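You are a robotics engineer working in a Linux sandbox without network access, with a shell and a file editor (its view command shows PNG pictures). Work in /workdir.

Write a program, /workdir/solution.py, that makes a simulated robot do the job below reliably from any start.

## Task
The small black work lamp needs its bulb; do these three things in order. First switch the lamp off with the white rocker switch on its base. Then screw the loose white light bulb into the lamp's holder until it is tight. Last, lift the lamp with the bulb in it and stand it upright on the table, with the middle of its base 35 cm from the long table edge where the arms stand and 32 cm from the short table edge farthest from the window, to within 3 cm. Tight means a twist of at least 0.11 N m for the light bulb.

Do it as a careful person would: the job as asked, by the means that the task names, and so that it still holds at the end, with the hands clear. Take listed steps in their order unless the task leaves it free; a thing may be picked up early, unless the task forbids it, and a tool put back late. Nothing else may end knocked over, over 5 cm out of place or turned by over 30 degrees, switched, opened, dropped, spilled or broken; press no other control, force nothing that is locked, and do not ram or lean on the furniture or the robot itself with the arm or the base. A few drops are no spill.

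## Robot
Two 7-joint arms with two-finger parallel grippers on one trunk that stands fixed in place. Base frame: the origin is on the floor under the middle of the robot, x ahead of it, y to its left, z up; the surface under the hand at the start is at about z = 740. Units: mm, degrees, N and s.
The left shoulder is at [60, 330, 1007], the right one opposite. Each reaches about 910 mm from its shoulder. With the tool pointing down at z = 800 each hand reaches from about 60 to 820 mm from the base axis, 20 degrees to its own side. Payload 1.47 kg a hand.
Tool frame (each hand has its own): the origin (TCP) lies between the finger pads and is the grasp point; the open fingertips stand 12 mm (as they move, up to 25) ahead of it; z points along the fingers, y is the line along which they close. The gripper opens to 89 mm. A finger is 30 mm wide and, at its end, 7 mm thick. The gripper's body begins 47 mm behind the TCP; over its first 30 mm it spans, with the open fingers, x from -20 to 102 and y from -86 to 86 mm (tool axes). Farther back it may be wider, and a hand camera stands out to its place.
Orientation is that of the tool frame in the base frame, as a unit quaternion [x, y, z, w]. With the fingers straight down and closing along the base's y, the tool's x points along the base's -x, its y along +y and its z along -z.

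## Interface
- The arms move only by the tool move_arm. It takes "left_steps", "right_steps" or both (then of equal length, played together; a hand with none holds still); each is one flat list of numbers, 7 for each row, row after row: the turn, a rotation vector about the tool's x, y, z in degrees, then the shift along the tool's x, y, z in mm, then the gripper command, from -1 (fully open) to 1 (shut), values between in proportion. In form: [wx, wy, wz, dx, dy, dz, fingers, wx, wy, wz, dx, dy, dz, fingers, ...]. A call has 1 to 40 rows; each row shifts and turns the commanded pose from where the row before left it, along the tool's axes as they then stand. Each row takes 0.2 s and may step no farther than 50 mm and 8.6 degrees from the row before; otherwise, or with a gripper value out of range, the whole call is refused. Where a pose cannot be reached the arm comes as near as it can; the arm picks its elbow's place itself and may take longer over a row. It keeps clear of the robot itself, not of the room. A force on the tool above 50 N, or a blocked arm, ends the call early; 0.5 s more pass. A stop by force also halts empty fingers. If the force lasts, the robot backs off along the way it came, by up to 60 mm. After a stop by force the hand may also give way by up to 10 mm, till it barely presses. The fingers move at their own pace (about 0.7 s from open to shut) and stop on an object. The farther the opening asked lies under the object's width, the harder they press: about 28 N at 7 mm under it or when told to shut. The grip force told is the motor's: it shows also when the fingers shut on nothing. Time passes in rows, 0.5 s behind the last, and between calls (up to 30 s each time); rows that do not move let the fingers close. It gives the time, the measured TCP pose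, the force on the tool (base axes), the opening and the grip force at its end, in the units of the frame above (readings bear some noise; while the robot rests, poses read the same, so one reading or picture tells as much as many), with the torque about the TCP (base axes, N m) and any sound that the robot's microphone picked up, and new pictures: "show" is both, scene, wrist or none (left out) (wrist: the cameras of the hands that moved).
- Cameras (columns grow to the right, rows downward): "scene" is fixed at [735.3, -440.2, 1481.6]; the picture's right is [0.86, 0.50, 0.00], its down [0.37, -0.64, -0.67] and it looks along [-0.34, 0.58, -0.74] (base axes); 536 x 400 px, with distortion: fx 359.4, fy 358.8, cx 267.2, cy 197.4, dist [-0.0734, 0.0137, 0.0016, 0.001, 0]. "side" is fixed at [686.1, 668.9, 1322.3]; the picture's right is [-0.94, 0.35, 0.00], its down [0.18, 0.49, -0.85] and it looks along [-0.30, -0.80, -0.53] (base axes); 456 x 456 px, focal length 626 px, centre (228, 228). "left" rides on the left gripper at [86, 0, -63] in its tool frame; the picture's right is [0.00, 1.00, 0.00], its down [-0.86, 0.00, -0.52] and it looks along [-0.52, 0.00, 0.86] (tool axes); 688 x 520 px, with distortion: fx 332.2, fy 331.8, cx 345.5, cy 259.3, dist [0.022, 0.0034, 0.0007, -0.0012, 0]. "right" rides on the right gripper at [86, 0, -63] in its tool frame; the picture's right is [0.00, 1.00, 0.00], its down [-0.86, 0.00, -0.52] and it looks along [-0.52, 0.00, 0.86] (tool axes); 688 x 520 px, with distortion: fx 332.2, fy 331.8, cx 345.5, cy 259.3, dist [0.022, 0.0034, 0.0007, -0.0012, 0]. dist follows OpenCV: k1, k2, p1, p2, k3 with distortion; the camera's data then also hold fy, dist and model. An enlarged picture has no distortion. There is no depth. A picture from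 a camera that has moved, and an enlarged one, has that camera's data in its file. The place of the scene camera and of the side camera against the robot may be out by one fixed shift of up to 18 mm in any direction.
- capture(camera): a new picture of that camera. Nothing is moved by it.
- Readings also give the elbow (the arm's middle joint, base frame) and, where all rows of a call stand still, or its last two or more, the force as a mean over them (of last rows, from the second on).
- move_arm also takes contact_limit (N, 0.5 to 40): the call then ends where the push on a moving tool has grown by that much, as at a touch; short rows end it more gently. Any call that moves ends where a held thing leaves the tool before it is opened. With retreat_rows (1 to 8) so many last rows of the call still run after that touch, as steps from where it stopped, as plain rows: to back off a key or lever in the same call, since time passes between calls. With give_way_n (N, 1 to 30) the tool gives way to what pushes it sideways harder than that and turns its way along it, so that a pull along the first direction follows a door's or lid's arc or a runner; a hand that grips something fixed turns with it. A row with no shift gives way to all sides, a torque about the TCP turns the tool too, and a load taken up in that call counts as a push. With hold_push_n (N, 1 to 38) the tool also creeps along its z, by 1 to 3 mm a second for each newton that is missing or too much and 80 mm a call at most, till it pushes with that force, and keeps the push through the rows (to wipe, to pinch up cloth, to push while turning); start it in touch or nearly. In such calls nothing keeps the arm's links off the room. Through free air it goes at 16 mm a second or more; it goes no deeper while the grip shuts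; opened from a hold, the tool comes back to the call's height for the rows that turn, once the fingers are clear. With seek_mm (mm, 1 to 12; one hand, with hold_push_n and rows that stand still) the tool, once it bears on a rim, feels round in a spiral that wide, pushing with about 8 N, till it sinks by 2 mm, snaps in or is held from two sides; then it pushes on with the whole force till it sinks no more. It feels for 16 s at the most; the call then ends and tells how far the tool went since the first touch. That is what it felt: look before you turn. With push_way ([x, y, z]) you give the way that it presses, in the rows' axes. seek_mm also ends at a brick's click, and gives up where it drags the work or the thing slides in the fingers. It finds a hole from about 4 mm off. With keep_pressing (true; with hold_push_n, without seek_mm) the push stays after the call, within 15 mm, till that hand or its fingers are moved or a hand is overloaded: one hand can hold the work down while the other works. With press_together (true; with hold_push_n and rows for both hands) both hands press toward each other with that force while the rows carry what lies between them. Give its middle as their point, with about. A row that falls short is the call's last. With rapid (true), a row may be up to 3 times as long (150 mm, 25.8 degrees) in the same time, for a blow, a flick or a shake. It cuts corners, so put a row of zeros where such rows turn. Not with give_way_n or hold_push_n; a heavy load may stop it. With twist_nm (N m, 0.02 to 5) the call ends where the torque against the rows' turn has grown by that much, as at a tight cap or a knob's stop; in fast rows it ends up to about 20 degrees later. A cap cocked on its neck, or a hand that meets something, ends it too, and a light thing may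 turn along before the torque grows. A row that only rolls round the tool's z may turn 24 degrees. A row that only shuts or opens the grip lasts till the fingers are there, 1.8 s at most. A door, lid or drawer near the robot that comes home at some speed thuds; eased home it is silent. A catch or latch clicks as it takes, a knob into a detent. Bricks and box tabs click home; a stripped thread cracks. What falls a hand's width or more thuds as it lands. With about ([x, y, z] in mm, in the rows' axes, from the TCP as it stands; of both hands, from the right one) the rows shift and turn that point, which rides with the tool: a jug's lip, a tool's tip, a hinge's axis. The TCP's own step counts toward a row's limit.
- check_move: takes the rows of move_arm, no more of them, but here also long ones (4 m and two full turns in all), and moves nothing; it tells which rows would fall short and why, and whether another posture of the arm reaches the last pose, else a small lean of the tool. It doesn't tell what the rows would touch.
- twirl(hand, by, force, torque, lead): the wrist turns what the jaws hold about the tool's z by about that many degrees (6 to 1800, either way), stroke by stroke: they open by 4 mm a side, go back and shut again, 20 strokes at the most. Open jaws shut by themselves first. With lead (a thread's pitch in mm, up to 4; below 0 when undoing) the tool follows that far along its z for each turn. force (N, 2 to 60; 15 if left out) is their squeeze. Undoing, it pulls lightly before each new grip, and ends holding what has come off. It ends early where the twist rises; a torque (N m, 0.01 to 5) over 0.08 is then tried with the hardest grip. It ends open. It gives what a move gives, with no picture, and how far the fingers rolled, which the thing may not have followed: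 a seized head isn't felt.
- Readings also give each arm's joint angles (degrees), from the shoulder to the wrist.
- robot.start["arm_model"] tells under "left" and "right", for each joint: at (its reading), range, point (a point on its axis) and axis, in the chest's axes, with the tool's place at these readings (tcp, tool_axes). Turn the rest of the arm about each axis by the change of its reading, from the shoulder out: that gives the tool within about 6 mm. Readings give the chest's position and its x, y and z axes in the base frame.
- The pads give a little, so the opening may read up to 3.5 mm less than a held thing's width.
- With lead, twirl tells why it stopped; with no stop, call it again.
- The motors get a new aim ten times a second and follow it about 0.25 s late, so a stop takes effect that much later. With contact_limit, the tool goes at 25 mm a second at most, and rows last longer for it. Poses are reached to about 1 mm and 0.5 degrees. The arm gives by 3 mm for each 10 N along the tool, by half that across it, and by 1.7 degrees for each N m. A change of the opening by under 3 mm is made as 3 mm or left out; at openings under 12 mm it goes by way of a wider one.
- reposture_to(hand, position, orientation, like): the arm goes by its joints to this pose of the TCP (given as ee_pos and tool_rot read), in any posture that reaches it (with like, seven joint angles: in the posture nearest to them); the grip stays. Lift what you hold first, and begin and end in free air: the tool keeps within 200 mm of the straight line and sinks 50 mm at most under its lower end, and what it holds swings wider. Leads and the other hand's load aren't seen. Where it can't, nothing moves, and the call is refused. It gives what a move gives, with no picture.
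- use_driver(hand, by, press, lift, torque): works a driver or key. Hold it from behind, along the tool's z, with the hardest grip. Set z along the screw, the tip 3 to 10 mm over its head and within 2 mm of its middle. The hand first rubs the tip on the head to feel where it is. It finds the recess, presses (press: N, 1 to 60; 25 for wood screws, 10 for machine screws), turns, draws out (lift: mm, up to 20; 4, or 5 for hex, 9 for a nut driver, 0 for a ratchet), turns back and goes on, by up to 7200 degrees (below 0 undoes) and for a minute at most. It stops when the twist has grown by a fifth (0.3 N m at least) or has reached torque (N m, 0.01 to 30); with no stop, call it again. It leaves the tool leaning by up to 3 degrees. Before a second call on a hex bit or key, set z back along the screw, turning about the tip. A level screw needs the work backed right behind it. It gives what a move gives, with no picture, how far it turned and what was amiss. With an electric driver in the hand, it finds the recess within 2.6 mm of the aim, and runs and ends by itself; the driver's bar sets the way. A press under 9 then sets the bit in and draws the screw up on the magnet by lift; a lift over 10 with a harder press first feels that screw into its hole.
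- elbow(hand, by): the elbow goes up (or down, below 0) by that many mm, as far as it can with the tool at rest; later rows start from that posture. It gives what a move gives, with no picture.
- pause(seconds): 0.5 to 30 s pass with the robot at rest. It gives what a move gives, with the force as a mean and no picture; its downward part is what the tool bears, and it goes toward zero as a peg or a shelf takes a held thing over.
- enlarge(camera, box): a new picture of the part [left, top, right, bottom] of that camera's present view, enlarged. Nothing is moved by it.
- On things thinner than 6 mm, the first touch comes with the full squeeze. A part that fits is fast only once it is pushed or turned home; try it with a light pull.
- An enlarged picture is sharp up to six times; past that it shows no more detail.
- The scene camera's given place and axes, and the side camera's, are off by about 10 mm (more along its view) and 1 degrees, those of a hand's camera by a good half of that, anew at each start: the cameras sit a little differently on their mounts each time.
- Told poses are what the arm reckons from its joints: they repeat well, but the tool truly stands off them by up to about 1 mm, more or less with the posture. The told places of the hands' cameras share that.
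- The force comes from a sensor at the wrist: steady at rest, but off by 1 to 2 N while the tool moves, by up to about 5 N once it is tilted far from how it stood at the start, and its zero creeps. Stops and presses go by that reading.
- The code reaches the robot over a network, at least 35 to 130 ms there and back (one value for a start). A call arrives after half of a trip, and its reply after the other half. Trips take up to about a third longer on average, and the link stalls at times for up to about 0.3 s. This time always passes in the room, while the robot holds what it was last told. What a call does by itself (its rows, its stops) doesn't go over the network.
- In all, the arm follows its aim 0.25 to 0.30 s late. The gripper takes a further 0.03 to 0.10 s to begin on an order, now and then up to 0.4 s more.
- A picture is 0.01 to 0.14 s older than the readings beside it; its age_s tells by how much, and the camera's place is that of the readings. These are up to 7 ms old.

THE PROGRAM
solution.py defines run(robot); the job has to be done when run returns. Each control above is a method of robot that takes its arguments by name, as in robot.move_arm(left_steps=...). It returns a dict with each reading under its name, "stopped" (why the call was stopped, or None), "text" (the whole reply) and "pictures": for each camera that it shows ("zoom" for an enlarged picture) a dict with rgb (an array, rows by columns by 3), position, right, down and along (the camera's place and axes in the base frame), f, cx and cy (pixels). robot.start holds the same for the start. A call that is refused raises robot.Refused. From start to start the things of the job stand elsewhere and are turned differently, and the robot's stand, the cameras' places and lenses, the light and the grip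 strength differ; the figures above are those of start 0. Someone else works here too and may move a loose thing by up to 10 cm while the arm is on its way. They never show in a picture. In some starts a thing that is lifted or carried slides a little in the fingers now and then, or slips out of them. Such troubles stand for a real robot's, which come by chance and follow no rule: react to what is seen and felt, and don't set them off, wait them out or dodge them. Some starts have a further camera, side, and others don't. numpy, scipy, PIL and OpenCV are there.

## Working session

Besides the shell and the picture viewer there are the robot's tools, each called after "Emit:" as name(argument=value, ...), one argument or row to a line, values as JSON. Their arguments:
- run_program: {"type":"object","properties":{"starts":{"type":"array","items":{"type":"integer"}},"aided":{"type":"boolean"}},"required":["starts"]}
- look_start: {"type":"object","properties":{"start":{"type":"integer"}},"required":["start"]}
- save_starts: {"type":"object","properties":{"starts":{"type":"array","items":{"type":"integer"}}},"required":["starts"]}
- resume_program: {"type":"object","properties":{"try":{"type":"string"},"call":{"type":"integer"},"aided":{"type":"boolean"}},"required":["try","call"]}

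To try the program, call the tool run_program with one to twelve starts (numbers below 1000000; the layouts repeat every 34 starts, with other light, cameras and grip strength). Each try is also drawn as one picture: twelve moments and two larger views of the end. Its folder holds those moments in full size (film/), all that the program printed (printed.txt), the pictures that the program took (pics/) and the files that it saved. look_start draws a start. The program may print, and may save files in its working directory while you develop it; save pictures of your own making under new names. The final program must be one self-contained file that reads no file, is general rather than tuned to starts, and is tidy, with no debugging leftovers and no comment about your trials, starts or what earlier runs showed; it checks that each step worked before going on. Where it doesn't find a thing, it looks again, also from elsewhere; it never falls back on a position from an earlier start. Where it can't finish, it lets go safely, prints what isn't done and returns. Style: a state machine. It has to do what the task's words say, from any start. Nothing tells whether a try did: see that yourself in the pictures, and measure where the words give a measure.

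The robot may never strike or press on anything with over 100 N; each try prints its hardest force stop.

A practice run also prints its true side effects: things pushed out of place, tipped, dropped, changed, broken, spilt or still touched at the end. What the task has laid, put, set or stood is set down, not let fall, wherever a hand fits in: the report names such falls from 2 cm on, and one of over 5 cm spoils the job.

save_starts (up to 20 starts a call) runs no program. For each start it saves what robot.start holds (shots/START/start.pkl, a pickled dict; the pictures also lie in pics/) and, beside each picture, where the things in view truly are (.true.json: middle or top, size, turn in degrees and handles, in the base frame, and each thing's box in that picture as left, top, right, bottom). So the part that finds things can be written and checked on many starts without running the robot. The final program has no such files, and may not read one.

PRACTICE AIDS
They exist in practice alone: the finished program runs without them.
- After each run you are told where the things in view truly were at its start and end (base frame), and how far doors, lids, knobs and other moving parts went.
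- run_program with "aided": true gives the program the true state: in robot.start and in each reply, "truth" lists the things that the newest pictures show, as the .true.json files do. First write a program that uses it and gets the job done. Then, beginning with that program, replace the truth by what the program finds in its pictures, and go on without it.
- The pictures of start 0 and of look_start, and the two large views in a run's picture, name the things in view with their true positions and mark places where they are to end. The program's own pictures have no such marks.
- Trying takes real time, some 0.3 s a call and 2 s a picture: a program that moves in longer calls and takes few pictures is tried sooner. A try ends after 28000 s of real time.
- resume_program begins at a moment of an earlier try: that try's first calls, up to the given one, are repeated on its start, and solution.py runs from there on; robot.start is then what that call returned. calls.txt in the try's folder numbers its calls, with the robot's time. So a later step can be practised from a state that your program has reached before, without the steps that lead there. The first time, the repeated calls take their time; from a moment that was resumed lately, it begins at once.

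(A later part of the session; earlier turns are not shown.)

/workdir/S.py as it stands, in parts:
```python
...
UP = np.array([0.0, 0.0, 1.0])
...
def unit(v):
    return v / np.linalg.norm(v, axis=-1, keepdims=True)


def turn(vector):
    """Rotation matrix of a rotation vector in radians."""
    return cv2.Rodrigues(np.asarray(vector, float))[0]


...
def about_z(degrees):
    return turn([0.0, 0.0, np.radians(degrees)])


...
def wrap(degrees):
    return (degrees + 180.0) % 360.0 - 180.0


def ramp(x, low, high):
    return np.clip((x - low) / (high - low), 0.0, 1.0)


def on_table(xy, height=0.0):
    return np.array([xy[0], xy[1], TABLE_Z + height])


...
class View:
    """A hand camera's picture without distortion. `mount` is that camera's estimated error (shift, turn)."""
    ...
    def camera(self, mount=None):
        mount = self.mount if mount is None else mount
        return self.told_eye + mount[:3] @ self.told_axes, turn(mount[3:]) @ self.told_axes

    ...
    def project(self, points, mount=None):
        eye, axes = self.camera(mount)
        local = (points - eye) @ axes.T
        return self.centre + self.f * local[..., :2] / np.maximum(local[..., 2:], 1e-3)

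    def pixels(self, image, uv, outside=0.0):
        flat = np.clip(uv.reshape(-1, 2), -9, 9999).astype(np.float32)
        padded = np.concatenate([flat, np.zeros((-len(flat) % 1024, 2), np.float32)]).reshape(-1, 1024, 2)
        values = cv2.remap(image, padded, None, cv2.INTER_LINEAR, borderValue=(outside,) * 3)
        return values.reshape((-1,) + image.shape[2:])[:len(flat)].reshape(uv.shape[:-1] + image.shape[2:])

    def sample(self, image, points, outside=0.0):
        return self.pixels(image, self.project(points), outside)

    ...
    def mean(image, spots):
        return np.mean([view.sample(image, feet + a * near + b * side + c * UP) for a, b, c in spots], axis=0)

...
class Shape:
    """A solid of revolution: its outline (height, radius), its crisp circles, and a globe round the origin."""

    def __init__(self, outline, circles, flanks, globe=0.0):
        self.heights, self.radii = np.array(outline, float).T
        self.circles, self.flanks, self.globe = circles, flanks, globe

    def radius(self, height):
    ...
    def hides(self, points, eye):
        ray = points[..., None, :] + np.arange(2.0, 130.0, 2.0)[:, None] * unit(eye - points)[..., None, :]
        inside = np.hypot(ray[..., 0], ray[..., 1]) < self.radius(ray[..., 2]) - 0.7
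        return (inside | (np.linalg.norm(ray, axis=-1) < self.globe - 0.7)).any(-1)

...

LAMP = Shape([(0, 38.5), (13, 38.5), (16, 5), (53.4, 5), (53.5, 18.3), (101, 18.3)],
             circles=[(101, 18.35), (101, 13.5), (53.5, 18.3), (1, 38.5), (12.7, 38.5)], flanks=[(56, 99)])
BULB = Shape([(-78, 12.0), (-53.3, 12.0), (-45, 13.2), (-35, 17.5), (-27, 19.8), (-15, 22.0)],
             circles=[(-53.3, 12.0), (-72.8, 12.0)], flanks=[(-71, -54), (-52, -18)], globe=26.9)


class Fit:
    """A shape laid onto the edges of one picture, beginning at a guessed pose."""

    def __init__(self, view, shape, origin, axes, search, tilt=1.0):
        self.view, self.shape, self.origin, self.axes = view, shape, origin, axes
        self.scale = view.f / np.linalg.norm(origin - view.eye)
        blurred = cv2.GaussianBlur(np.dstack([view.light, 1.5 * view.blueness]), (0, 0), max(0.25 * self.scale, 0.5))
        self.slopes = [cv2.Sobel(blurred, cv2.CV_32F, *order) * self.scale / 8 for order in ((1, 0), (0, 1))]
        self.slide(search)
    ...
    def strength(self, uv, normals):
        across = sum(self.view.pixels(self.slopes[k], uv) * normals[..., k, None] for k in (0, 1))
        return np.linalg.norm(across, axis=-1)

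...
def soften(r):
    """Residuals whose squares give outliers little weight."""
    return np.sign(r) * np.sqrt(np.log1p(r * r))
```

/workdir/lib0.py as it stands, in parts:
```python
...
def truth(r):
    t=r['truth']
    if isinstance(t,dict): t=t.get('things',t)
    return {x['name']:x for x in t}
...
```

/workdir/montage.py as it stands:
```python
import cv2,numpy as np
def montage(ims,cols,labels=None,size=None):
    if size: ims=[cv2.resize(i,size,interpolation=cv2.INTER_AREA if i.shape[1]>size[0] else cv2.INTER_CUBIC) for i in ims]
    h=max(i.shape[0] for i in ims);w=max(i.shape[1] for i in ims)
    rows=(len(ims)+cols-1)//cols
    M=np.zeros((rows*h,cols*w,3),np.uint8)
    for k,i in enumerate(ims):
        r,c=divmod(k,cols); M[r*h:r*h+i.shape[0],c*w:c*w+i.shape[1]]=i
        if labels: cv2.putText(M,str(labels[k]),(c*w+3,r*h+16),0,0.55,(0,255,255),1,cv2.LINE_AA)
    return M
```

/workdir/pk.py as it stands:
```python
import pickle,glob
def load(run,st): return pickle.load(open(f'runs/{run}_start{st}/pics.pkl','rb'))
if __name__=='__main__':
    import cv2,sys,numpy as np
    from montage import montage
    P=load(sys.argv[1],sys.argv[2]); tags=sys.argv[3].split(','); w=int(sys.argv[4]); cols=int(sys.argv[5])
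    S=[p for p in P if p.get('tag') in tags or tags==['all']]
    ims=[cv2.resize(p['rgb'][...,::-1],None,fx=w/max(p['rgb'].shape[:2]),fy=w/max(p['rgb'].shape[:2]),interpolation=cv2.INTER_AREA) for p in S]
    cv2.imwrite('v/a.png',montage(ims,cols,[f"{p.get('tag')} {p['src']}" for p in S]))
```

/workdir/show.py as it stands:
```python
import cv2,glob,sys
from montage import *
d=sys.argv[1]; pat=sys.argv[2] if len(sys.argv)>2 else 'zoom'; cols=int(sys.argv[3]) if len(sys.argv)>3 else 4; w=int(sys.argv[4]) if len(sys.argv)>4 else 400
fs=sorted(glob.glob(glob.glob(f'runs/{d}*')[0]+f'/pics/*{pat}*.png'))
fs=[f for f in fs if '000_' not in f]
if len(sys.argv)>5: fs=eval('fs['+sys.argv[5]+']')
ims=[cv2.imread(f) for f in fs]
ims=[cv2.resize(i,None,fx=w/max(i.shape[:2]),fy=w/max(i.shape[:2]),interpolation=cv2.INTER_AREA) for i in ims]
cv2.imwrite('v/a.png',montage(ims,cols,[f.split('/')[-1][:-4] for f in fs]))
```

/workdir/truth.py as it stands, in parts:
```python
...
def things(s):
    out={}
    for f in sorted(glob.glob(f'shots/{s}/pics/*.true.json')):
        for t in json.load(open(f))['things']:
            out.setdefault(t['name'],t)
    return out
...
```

```bash
cd /workdir && python - <<'E'
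s=open('src/d_fit.py').read()
a=s.index('LAMP = Shape');b=s.index('class Fit')
s=s[:a]+'''LAMP = Shape([(0, 38.5), (13, 38.5), (16, 5), (53.4, 5), (53.5, 18.3), (101, 18.3)],
             circles=[(101, 18.35), (101, 13.5), (53.5, 18.3), (1, 38.5), (12.7, 38.5)], flanks=[(56, 99)], marks=(10, 101))
BULB = Shape([(-78, 12.0), (-53.1, 12.5), (-44, 13.8), (-34, 18.2), (-29, 19.8), (-15, 22.3)],
             circles=[(-53.1, 12.4), (-72.7, 12.0)], flanks=[(-71, -54), (-52, -18)], marks=(0, -60), globe=26.9)
GLOBE_HEIGHT = 78.3


'''+s[b:]
s=s.replace("flanks, globe=0.0):","flanks, marks, globe=0.0):").replace("self.circles, self.flanks, self.globe = circles, flanks, globe","self.circles, self.flanks, self.globe = circles, flanks, globe\n        self.marks = np.outer(marks, UP)")
s+='''

class Thing:
    """A shape at rest in one place, and what the cameras saw of it there."""

    def __init__(self, shape, origin, axes):
        self.shape, self.origin, self.axes, self.sightings = shape, origin, axes, []

    def add(self, fit):
        eye, axes = fit.view.camera()
        self.sightings.append((fit.view, (fit.origin + self.shape.marks @ fit.axes.T - eye) @ axes.T))


def calibrate(mounts, things):
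    """Finds the cameras' mounting errors and the things' places that agree best with all sightings."""
    def residuals(x):
        errors = x[:6 * len(mounts)].reshape(-1, 6)
        trial = {id(mount): error * [4, 4, 10, 0.008, 0.008, 0.008] for mount, error in zip(mounts, errors)}
        out = [errors.ravel()]
        for thing, shift in zip(things, x[errors.size:].reshape(-1, 2)):
            marks = thing.origin + np.r_[shift, 0] + thing.shape.marks @ thing.axes.T
            for view, seen in thing.sightings:
                eye, axes = view.camera(trial[id(view.mount)])
                out.append(2 * soften((((marks - eye) @ axes.T - seen) / [1.0, 1.0, 2.0]).ravel()))
        return np.concatenate(out)

    start = np.r_[np.concatenate([m / [4, 4, 10, 0.008, 0.008, 0.008] for m in mounts]), np.zeros(2 * len(things))]
    x = least_squares(residuals, start, max_nfev=60).x
    for k, mount in enumerate(mounts):
        mount[:] = x[6 * k:6 * k + 6] * [4, 4, 10, 0.008, 0.008, 0.008]
    for thing, shift in zip(things, x[6 * len(mounts):].reshape(-1, 2)):
        thing.origin = thing.origin + np.r_[shift, 0]
'''
open('src/d_fit.py','w').write(s)
E
cat src/a_base.py src/b_view.py src/c_find.py src/d_fit.py > S.py; cat > t7.py <<'E'
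import pk,cv2,numpy as np,truth,time,viz,pickle
from S import *
np.set_printoptions(precision=2,suppress=True,linewidth=200)
for st in (2,5,8,13,23,27):
    T=truth.things(st);L=on_table(T['work lamp']['centre']);B=on_table(T['light bulb']['centre'],GLOBE_HEIGHT)
    m=np.zeros(6); lamp=Thing(LAMP,L+[4,-3,0],np.eye(3)); bulb=Thing(BULB,B+[-3,4,0],np.eye(3)); o=[]
    for p in pk.load('012',st):
        if p['tag'] in('lamp','bulb'):
            v=View(p,m); th=lamp if p['tag']=='lamp' else bulb
            F=Fit(v,th.shape,th.origin,th.axes,15); th.add(F); calibrate([m],[lamp,bulb])
            o.append(f"{(th.origin-(L if th is lamp else B))[:2]} {F.support:.2f}")
    print(st,*o,'| final',(lamp.origin-L)[:2],m[:3],np.degrees(m[3:]))
E
python t7.py
```

```text
2 [-7.01 -2.84] 0.88 [-0.13 -0.99] 0.95 [ 0.29 -1.36] 0.86 [-0.18 -1.22] 0.93 [-0.27 -1.17] 0.93 | final [ 0.24 -1.38] [-2.88  5.42 -1.61] [0.14 0.25 0.05]
5 [2.61 2.46] 0.91 [-0.42 -0.1 ] 0.92 [-0.51  0.06] 0.96 [-0.55 -0.18] 0.94 [-0.74 -0.16] 0.91 | final [-0.53  0.06] [-1.29 -3.21  0.33] [-0.01 -0.21 -0.15]
8 [-1.78 -1.83] 0.91 [-0.12  0.12] 0.86 [-0.16 -0.07] 0.91 [-0.32 -0.24] 0.90 [-0.37 -0.17] 0.97 | final [-0.21 -0.05] [-0.07  1.58 -0.09] [ 0.06 -0.19 -0.16]
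13 [ 1.66 -2.71] 0.87 [ 1.21 -0.32] 0.93 [ 0.99 -0.23] 0.93 [0.35 0.13] 0.91 [-0.11  0.24] 0.95 | final [ 0.63 -0.33] [ 1.83 -2.38 14.38] [-0.02 -0.25 -0.09]
23 [4.8  0.15] 0.90 [-1.31 -0.71] 0.96 [-1.96 -0.91] 0.97 [-1.69 -0.75] 0.91 [-1.76 -1.33] 0.98 | final [-1.79 -1.3 ] [ 0.94 -6.07 10.83] [-0.49 -0.1  -0.  ]
27 [4.13 1.4 ] 0.90 [-0.09 -0.73] 0.93 [-0.2  -0.32] 0.93 [-0.44 -0.45] 0.91 [-0.19 -0.36] 0.96 | final [-0.17 -0.2 ] [ 0.69 -2.74 -7.16] [-0.01 -0.56 -0.46]
```

```bash
cd /workdir && cat > t8.py <<'E'
import pk,cv2,numpy as np,truth,time,viz,pickle
from S import *
from montage import montage
np.set_printoptions(precision=2,suppress=True,linewidth=200)
items=[(5,p) for p in pk.load('012',5) if p['tag']=='lamp']+[(27,p) for p in pk.load('012',27) if p['tag']=='lamp']+[(8,[p for p in pk.load('012',8) if p['tag']=='lamp'][0])]
P=pk.load('004',3); items+=[(3,P[1]),(3,P[11])]
ims=[]
for k,(st,p) in enumerate(items):
    T=truth.things(st);L=on_table(T['work lamp']['centre']); yaw=T['work lamp']['yaw']
    v=View(p,np.zeros(6)); F=Fit(v,LAMP,L,np.eye(3),15)
    tilt=np.radians(10 if k<8 else -10)
    c=np.array([[a*10,b*7,h] for h in(4,-3) for a,b in((1,1),(1,-1),(-1,-1),(-1,1))])@turn([0,-tilt,0]).T+[24.2,2,17]
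    uv=v.project(F.origin+c@about_z(yaw-90).T@F.axes.T); c0=uv.mean(0); s=500/(40*F.scale)
    im=cv2.warpAffine(p['rgb'][...,::-1],np.array([[s,0,250-s*c0[0]],[0,s,250-s*c0[1]]]),(500,500),flags=cv2.INTER_CUBIC)
    for i,u in enumerate(uv): cv2.circle(im,tuple(((u-c0)*s+250).astype(int)),3,(0,0,255) if i<4 else (255,0,0),-1)
    ims.append(im); print(st,F.support)
cv2.imwrite('v/a.png',montage(ims,3))
E
python t8.py
```

```text
5 0.9113300492610837
5 0.9158415841584159
5 0.9656862745098039
27 0.8823529411764706
27 0.9455445544554455
27 0.9313725490196079
8 0.9215686274509803
3 0.5099009900990099
3 0.49261083743842365
```

View /workdir/v/a.png

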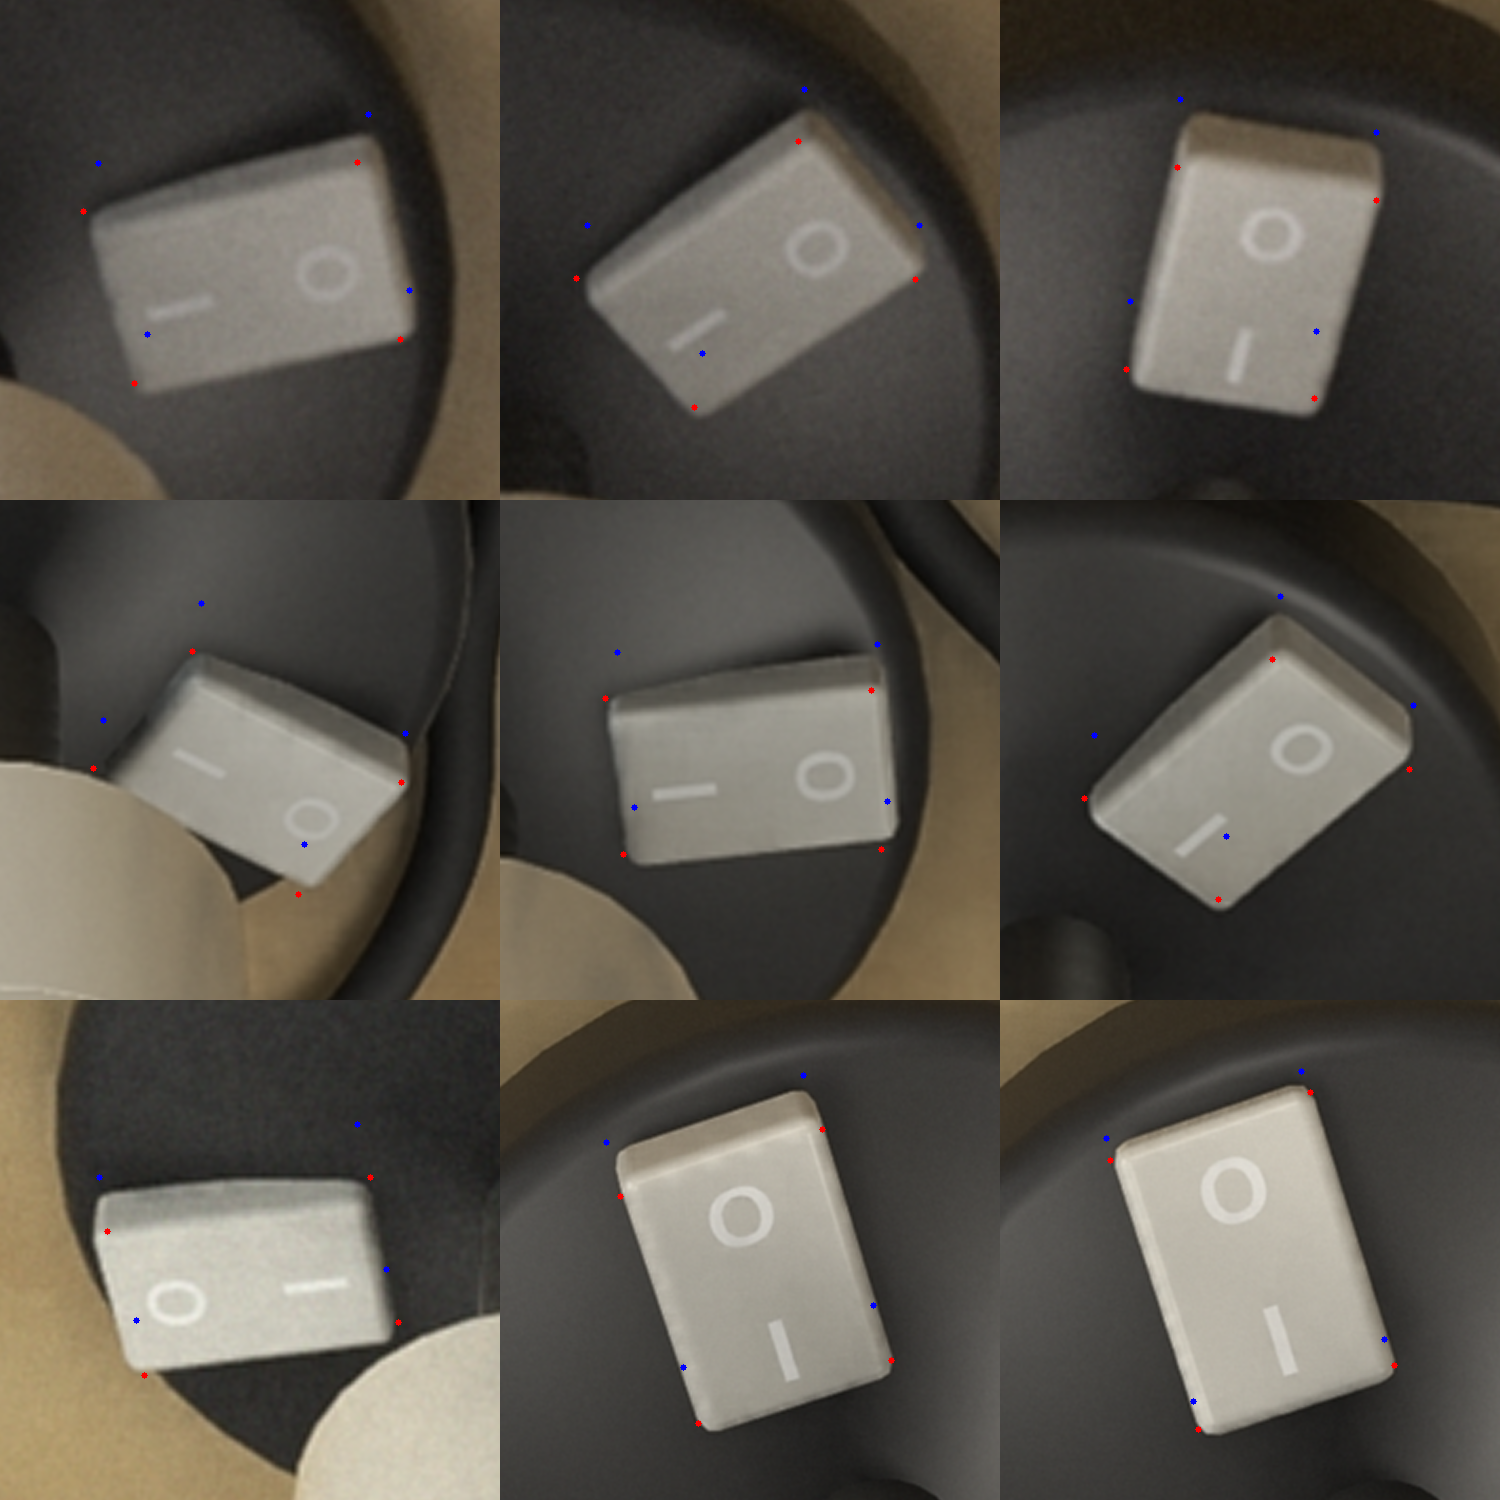

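```bash
cd /workdir && cat > src/e_rocker.py <<'E'


ROCKER_PIVOT = np.array([24.8, 2.0, 17.0])
ROCKER_HALF = np.array([9.9, 6.9])
ROCKER_TOP, ROCKER_BOTTOM = 3.9, -1.2


def on_rocker(points, tilt):
    """Points of the rocker, whose outer end is raised by `tilt` degrees, in the frame of the lamp's base."""
    return ROCKER_PIVOT + points @ turn([0.0, -np.radians(tilt), 0.0]).T


def in_lamp(fit, points, yaws):
    """Points of the lamp's base, turned by each of `yaws`: where they are in the room, and whether they are seen."""
    turned = np.array([points @ about_z(yaw).T for yaw in yaws])
    eye = (fit.view.eye - fit.origin) @ fit.axes
    return fit.origin + turned @ fit.axes.T, ~LAMP.hides(turned + 2 * UP, eye)


def rocker_yaw(fits):
    """The lamp's turn at which a white patch lies where its rocker is, and how much of that patch was seen."""
    yaws = np.arange(0.0, 360.0, 3.0)
    patch = on_rocker(np.array([(a, b, ROCKER_TOP) for a in (-7, -2.5, 2.5, 7) for b in (-5, 0, 5)]), 0)
    score = np.zeros(len(yaws))
    for fit in fits:
        points, seen = in_lamp(fit, patch, yaws)
        white = ramp(fit.view.blueness, 0.1, 0.2) * ramp(fit.view.light, -0.3, -0.1)
        score += np.mean(seen * (2 * fit.view.sample(white, points) - 1), axis=1)
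    return yaws[score.argmax()], score.max()


def rocker_edges(fits, yaws, tilt):
    """For each of `yaws`, the strength of the pictures' edges along the rocker's, and how many points are seen."""
    corners = np.array([(1, 1), (-1, 1), (-1, -1), (1, -1), (1, 1)]) * ROCKER_HALF
    rim = np.concatenate([np.linspace(a, b, 12)[1:-1] for a, b in zip(corners, corners[1:])])
    along = np.repeat(unit(np.diff(corners, axis=0)), 10, axis=0)
    top, bottom = (on_rocker(np.c_[rim, np.full(len(rim), h)], tilt) for h in (ROCKER_TOP, ROCKER_BOTTOM))
    bottom[:, 2] = np.maximum(bottom[:, 2], 16.0)
    points = np.r_[top, bottom]
    step = np.tile(on_rocker(np.c_[along, np.zeros(len(along))], tilt) - ROCKER_PIVOT, (2, 1))
    total, count = 0.0, 0.0
    for fit in fits:
        room, seen = in_lamp(fit, points, yaws)
        ahead = np.array([step @ about_z(yaw).T for yaw in yaws]) @ fit.axes.T
        facing = np.sum(np.cross(ahead, UP) * (fit.view.eye - room), axis=-1) > 0
        lower = np.arange(len(points)) >= len(top)
        weight = seen * np.where(lower, facing, np.where(facing, 0.4, 1.0))
        uv = fit.view.project(room)
        normals = unit(fit.view.project(room + ahead) - uv)[..., ::-1] * [1, -1]
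        total = total + np.sum(weight * np.tanh(fit.strength(uv, normals) / 0.4), axis=1)
        count = count + weight.sum(1)
    return total / (count + 5), count


def read_rocker(fits):
    """The lamp's turn, the rocker's tilt, how clear that reading is, and how much of the rocker was seen."""
    yaw, amount = rocker_yaw(fits)
    yaws = yaw + np.arange(-14, 14.1, 1.0)
    tilts = np.arange(-14, 14.1, 4.0)
    table = np.array([rocker_edges(fits, yaws, tilt)[0] for tilt in tilts])
    row, column = np.unravel_index(table.argmax(), table.shape)
    return yaws[column], tilts[row], table.max(1), amount
E
cat src/*.py > S.py; cat > t9.py <<'E'
import pk,cv2,numpy as np,truth,time,viz,pickle
from S import *
np.set_printoptions(precision=2,suppress=True,linewidth=200)
sets=[(st,[p for p in pk.load('012',st) if p['tag']=='lamp']) for st in (2,5,8,13,23,27)]
P=pk.load('004',3); sets+=[(3,[P[1]]),(3,[P[11]])]
for st,pics in sets:
    T=truth.things(st);L=on_table(T['work lamp']['centre']); yaw=T['work lamp']['yaw']-90
    fits=[Fit(View(p,np.zeros(6)),LAMP,L,np.eye(3),15) for p in pics]
    for fs in [fits]+([[f] for f in fits] if len(fits)>1 else []):
        t=time.time(); y,tl,tab,am=read_rocker(fs); print(st,len(fs),'dyaw',wrap(y-yaw),'tilt',tl,tab,'%.2f'%am,'%.1f'%(time.time()-t))
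E
python t9.py
```

```text
2 3 dyaw -2.0 tilt 6.0 [0.55 0.65 0.72 0.73 0.76 0.76 0.74 0.71] 1.00 0.3
2 1 dyaw -11.0 tilt -14.0 [0.57 0.53 0.51 0.48 0.48 0.51 0.47 0.47] 0.08 0.1
2 1 dyaw -57.0 tilt -14.0 [0.4  0.38 0.37 0.36 0.38 0.38 0.37 0.37] 0.08 0.1
2 1 dyaw -2.0 tilt 6.0 [0.55 0.65 0.72 0.72 0.76 0.76 0.74 0.71] 1.00 0.1
5 3 dyaw -1.0 tilt 6.0 [0.6  0.61 0.59 0.58 0.6  0.63 0.61 0.55] 3.00 0.3
5 1 dyaw -2.0 tilt 2.0 [0.54 0.59 0.62 0.63 0.64 0.63 0.59 0.55] 1.00 0.1
5 1 dyaw -2.0 tilt -6.0 [0.48 0.52 0.54 0.53 0.53 0.53 0.51 0.44] 1.00 0.1
5 1 dyaw -1.0 tilt -14.0 [0.67 0.64 0.56 0.54 0.57 0.64 0.63 0.55] 1.00 0.1
8 3 dyaw 2.0 tilt 2.0 [0.65 0.69 0.72 0.73 0.74 0.71 0.65 0.58] 1.31 0.2
8 1 dyaw 2.0 tilt 2.0 [0.67 0.72 0.74 0.75 0.75 0.72 0.63 0.53] 1.00 0.1
8 1 dyaw 1.0 tilt 6.0 [0.46 0.5  0.53 0.58 0.61 0.62 0.61 0.58] 0.31 0.1
8 1 dyaw -26.0 tilt -14.0 [0.48 0.43 0.43 0.39 0.42 0.41 0.39 0.39] 0.00 0.1
13 3 dyaw 2.0 tilt 6.0 [0.51 0.51 0.46 0.46 0.51 0.52 0.51 0.51] 0.50 0.2
13 1 dyaw 2.0 tilt 6.0 [0.51 0.51 0.46 0.46 0.51 0.52 0.51 0.51] 0.50 0.1
13 1 dyaw -33.0 tilt -14.0 [0.47 0.43 0.4  0.42 0.41 0.43 0.43 0.43] 0.08 0.1
13 1 dyaw -34.0 tilt -14.0 [0.48 0.44 0.42 0.42 0.43 0.44 0.44 0.44] 0.08 0.1
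23 3 dyaw 0.0 tilt 14.0 [0.48 0.46 0.43 0.43 0.48 0.51 0.52 0.54] 0.83 0.2
23 1 dyaw 0.0 tilt 14.0 [0.48 0.46 0.43 0.43 0.48 0.51 0.52 0.54] 0.83 0.1
23 1 dyaw -19.0 tilt -14.0 [0.48 0.46 0.43 0.42 0.44 0.44 0.44 0.44] 0.08 0.1
23 1 dyaw -36.0 tilt -14.0 [0.59 0.54 0.5  0.49 0.48 0.49 0.49 0.49] 0.00 0.1
27 3 dyaw -1.0 tilt 6.0 [0.57 0.61 0.63 0.63 0.65 0.65 0.6  0.53] 3.00 0.2
27 1 dyaw -1.0 tilt 2.0 [0.49 0.55 0.6  0.61 0.63 0.63 0.59 0.56] 1.00 0.1
27 1 dyaw -1.0 tilt 2.0 [0.54 0.58 0.61 0.64 0.65 0.64 0.56 0.46] 1.00 0.1
27 1 dyaw -1.0 tilt -10.0 [0.57 0.59 0.56 0.52 0.54 0.56 0.54 0.47] 1.00 0.1
3 1 dyaw 0.0 tilt -14.0 [0.67 0.64 0.56 0.52 0.55 0.57 0.64 0.64] 1.00 0.1
3 1 dyaw 0.0 tilt -10.0 [0.7  0.7  0.68 0.63 0.62 0.62 0.62 0.59] 1.00 0.1
```

```bash
cd /workdir && cat > src/e_rocker.py <<'E'


ROCKER_PIVOT = np.array([24.8, 2.0, 17.0])
ROCKER_HALF = np.array([9.8, 6.8])
ROCKER_TOP = 3.9


def on_rocker(xy, tilt):
    """Points of the rocker's face, whose outer end is raised by `tilt` degrees, in the frame of the lamp's base."""
    return ROCKER_PIVOT + np.c_[xy, np.full(len(xy), ROCKER_TOP)] @ turn([0.0, -np.radians(tilt), 0.0]).T


def in_picture(fit, points, yaws):
    """Pixels of points on the lamp's base, turned by each of `yaws`, and whether the holder leaves them in sight."""
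    turned = np.array([points @ about_z(yaw).T for yaw in yaws])
    eye = (fit.view.eye - fit.origin) @ fit.axes
    return fit.view.project(fit.origin + turned @ fit.axes.T), ~LAMP.hides(turned, eye)


ROCKER_PATCH = on_rocker(np.array([(a, b) for a in (-7, -2.5, 2.5, 7) for b in (-4.5, 0, 4.5)]), 0)


def rocker_yaw(fits):
    """The lamp's turn at which a white patch lies where its rocker is, and how much of that patch was seen."""
    yaws = np.arange(0.0, 360.0, 3.0)
    score = np.zeros(len(yaws))
    for fit in fits:
        uv, seen = in_picture(fit, ROCKER_PATCH, yaws)
        white = ramp(fit.view.blueness, 0.1, 0.2) * ramp(fit.view.light, -0.3, -0.1)
        score += np.mean(seen * (2 * fit.view.pixels(white, uv) - 1), axis=1)
    score = ndimage.gaussian_filter1d(score, 1.5, mode="wrap")
    return yaws[score.argmax()], score.max()


def rocker_match(fit, yaws, tilts):
    """How well the outline of the rocker's face fits one picture, for each tilt and each turn of the lamp."""
    view = fit.view
    uv, seen = in_picture(fit, ROCKER_PATCH, [np.mean(yaws)])
    if seen.mean() < 0.3:
        return np.zeros((len(tilts), len(yaws)))
    light, blueness = (np.median(view.pixels(image, uv[seen])) for image in (view.light, view.blueness))
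    face = ramp(view.light - light, -0.2, -0.06) * ramp(view.blueness - blueness, -0.16, -0.06)
    corners = np.array([(1, 1), (-1, 1), (-1, -1), (1, -1), (1, 1)]) * ROCKER_HALF
    rim = np.concatenate([np.linspace(a, b, 12)[1:-1] for a, b in zip(corners, corners[1:])])
    outward = np.repeat([(0, 1), (-1, 0), (0, -1), (1, 0)], 10, axis=0)
    slack = np.array(list(itertools.product((-0.6, 0, 0.6), repeat=2)))[:, None, None] * fit.scale
    table = []
    for tilt in tilts:
        score = 0.0
        for margin in (0.4, 1.0):
            inner, _ = in_picture(fit, on_rocker(rim - margin * outward, tilt), yaws)
            outer, seen = in_picture(fit, on_rocker(rim + margin * outward, tilt), yaws)
            score = score + np.mean(seen * (view.pixels(face, inner + slack) - view.pixels(face, outer + slack)), -1) / 2
        table.append(score.max(0))
    return np.array(table)


def read_rocker(fits):
    """The lamp's turn, the rocker's tilt, how clear that reading is, and how much of the rocker was seen."""
    yaw, amount = rocker_yaw(fits)
    yaws = yaw + np.arange(-12, 12.1, 1.0)
    tilts = np.arange(-14, 14.1, 4.0)
    table = sum(rocker_match(fit, yaws, tilts) for fit in fits)
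    row, column = np.unravel_index(table.argmax(), table.shape)
    return yaws[column], tilts[row], table.max(1), amount
E
cat src/*.py > S.py; python t9.py | grep -v " 0.0[0-9] 0..$"
```

```text
2 3 dyaw -3.0 tilt -6.0 [0.52 0.59 0.67 0.66 0.59 0.54 0.51 0.51] 0.88 0.2
2 1 dyaw -3.0 tilt -6.0 [0.52 0.59 0.67 0.66 0.59 0.54 0.51 0.51] 0.89 0.2
5 3 dyaw -1.0 tilt 2.0 [1.48 1.74 2.01 2.25 2.37 2.35 2.15 1.76] 2.70 0.5
5 1 dyaw 0.0 tilt 6.0 [0.51 0.61 0.71 0.78 0.78 0.79 0.75 0.65] 0.91 0.2
5 1 dyaw -1.0 tilt -2.0 [0.44 0.59 0.73 0.86 0.86 0.83 0.72 0.58] 0.92 0.2
5 1 dyaw -1.0 tilt 2.0 [0.53 0.54 0.57 0.63 0.75 0.74 0.68 0.59] 0.87 0.2
8 3 dyaw 0.0 tilt 2.0 [0.49 0.64 0.82 0.9  0.93 0.85 0.77 0.65] 1.14 0.1
8 1 dyaw 0.0 tilt 2.0 [0.49 0.64 0.82 0.9  0.93 0.85 0.77 0.65] 0.97 0.1
8 1 dyaw -3.0 tilt 14.0 [0.23 0.26 0.28 0.27 0.28 0.31 0.32 0.33] 0.18 0.1
13 3 dyaw 0.0 tilt 2.0 [0.21 0.28 0.33 0.4  0.43 0.37 0.33 0.29] 0.43 0.1
13 1 dyaw 0.0 tilt 2.0 [0.21 0.28 0.33 0.4  0.43 0.37 0.33 0.29] 0.43 0.1
23 3 dyaw -1.0 tilt 2.0 [0.24 0.36 0.47 0.6  0.66 0.57 0.46 0.42] 0.87 0.1
23 1 dyaw -1.0 tilt 2.0 [0.24 0.36 0.47 0.6  0.66 0.57 0.46 0.42] 0.87 0.1
27 3 dyaw 1.0 tilt 2.0 [1.47 1.68 1.97 2.07 2.14 1.95 1.76 1.49] 2.62 0.4
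27 1 dyaw 1.0 tilt -2.0 [0.48 0.57 0.66 0.71 0.64 0.56 0.53 0.48] 0.91 0.1
27 1 dyaw 1.0 tilt 2.0 [0.61 0.68 0.74 0.74 0.77 0.72 0.71 0.59] 0.86 0.1
27 1 dyaw 0.0 tilt 2.0 [0.41 0.46 0.58 0.69 0.74 0.69 0.59 0.45] 0.85 0.1
3 1 dyaw -1.0 tilt 2.0 [0.58 0.62 0.71 0.8  0.81 0.77 0.71 0.53] 0.87 0.1
3 1 dyaw 1.0 tilt -14.0 [0.92 0.89 0.8  0.72 0.68 0.67 0.62 0.59] 0.87 0.1
```

```bash
cd /workdir && cat > t10.py <<'E'
import pk,cv2,numpy as np,truth,time,viz,pickle,S
from S import *
from scipy.optimize import minimize
np.set_printoptions(precision=2,suppress=True,linewidth=200)
sets=[(st,[p for p in pk.load('012',st) if p['tag']=='lamp']) for st in (5,8,23,27)]
D=[]
for st,pics in sets:
    T=truth.things(st);L=on_table(T['work lamp']['centre']); yaw=T['work lamp']['yaw']-90
    for k,p in enumerate(pics):
        if st in(8,23) and k: continue
        F=Fit(View(p,np.zeros(6)),LAMP,L,np.eye(3),15); view=F.view
        uv,seen=in_picture(F,ROCKER_PATCH,[yaw]); l,b=(np.median(view.pixels(i,uv[seen])) for i in(view.light,view.blueness))
        D.append((F,yaw,ramp(view.light - l, -0.2, -0.06) * ramp(view.blueness - b, -0.16, -0.06)))
def score(x):
    S.ROCKER_PIVOT=np.array([x[0],x[1],x[2]]); c=np.array([(1, 1), (-1, 1), (-1, -1), (1, -1), (1, 1)])*x[3:5]
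    rim=np.concatenate([np.linspace(a, b, 12)[1:-1] for a, b in zip(c, c[1:])]); out=np.repeat([(0, 1), (-1, 0), (0, -1), (1, 0)], 10, axis=0); s=0
    for F,yaw,face in D:
        for m in(0.3,0.7,1.2):
            i,_=in_picture(F,on_rocker(rim-m*out,x[5]*5),[yaw]);o,seen=in_picture(F,on_rocker(rim+m*out,x[5]*5),[yaw])
            s+=np.mean(seen*(F.view.pixels(face,i)-F.view.pixels(face,o)))
    return -s/3/len(D)
x=np.array([24.8,2,17,9.8,6.8,1.])
r=minimize(score,x,method='Powell',options=dict(xtol=0.02,ftol=1e-4)); print(r.x,r.x[5]*5,r.fun)
E
python t10.py; python show.py 010 zoom 3 500; cp v/a.png v/b.png;  python show.py 011 zoom 3 500; python -c "
import cv2,numpy as np
from montage import *
cv2.imwrite('v/a.png',montage([cv2.imread('v/b.png'),cv2.imread('v/a.png')],1))"
```

```text
[24.66  2.13 17.88  9.64  6.56  0.28] 1.4061095999223727 -0.7593887
```

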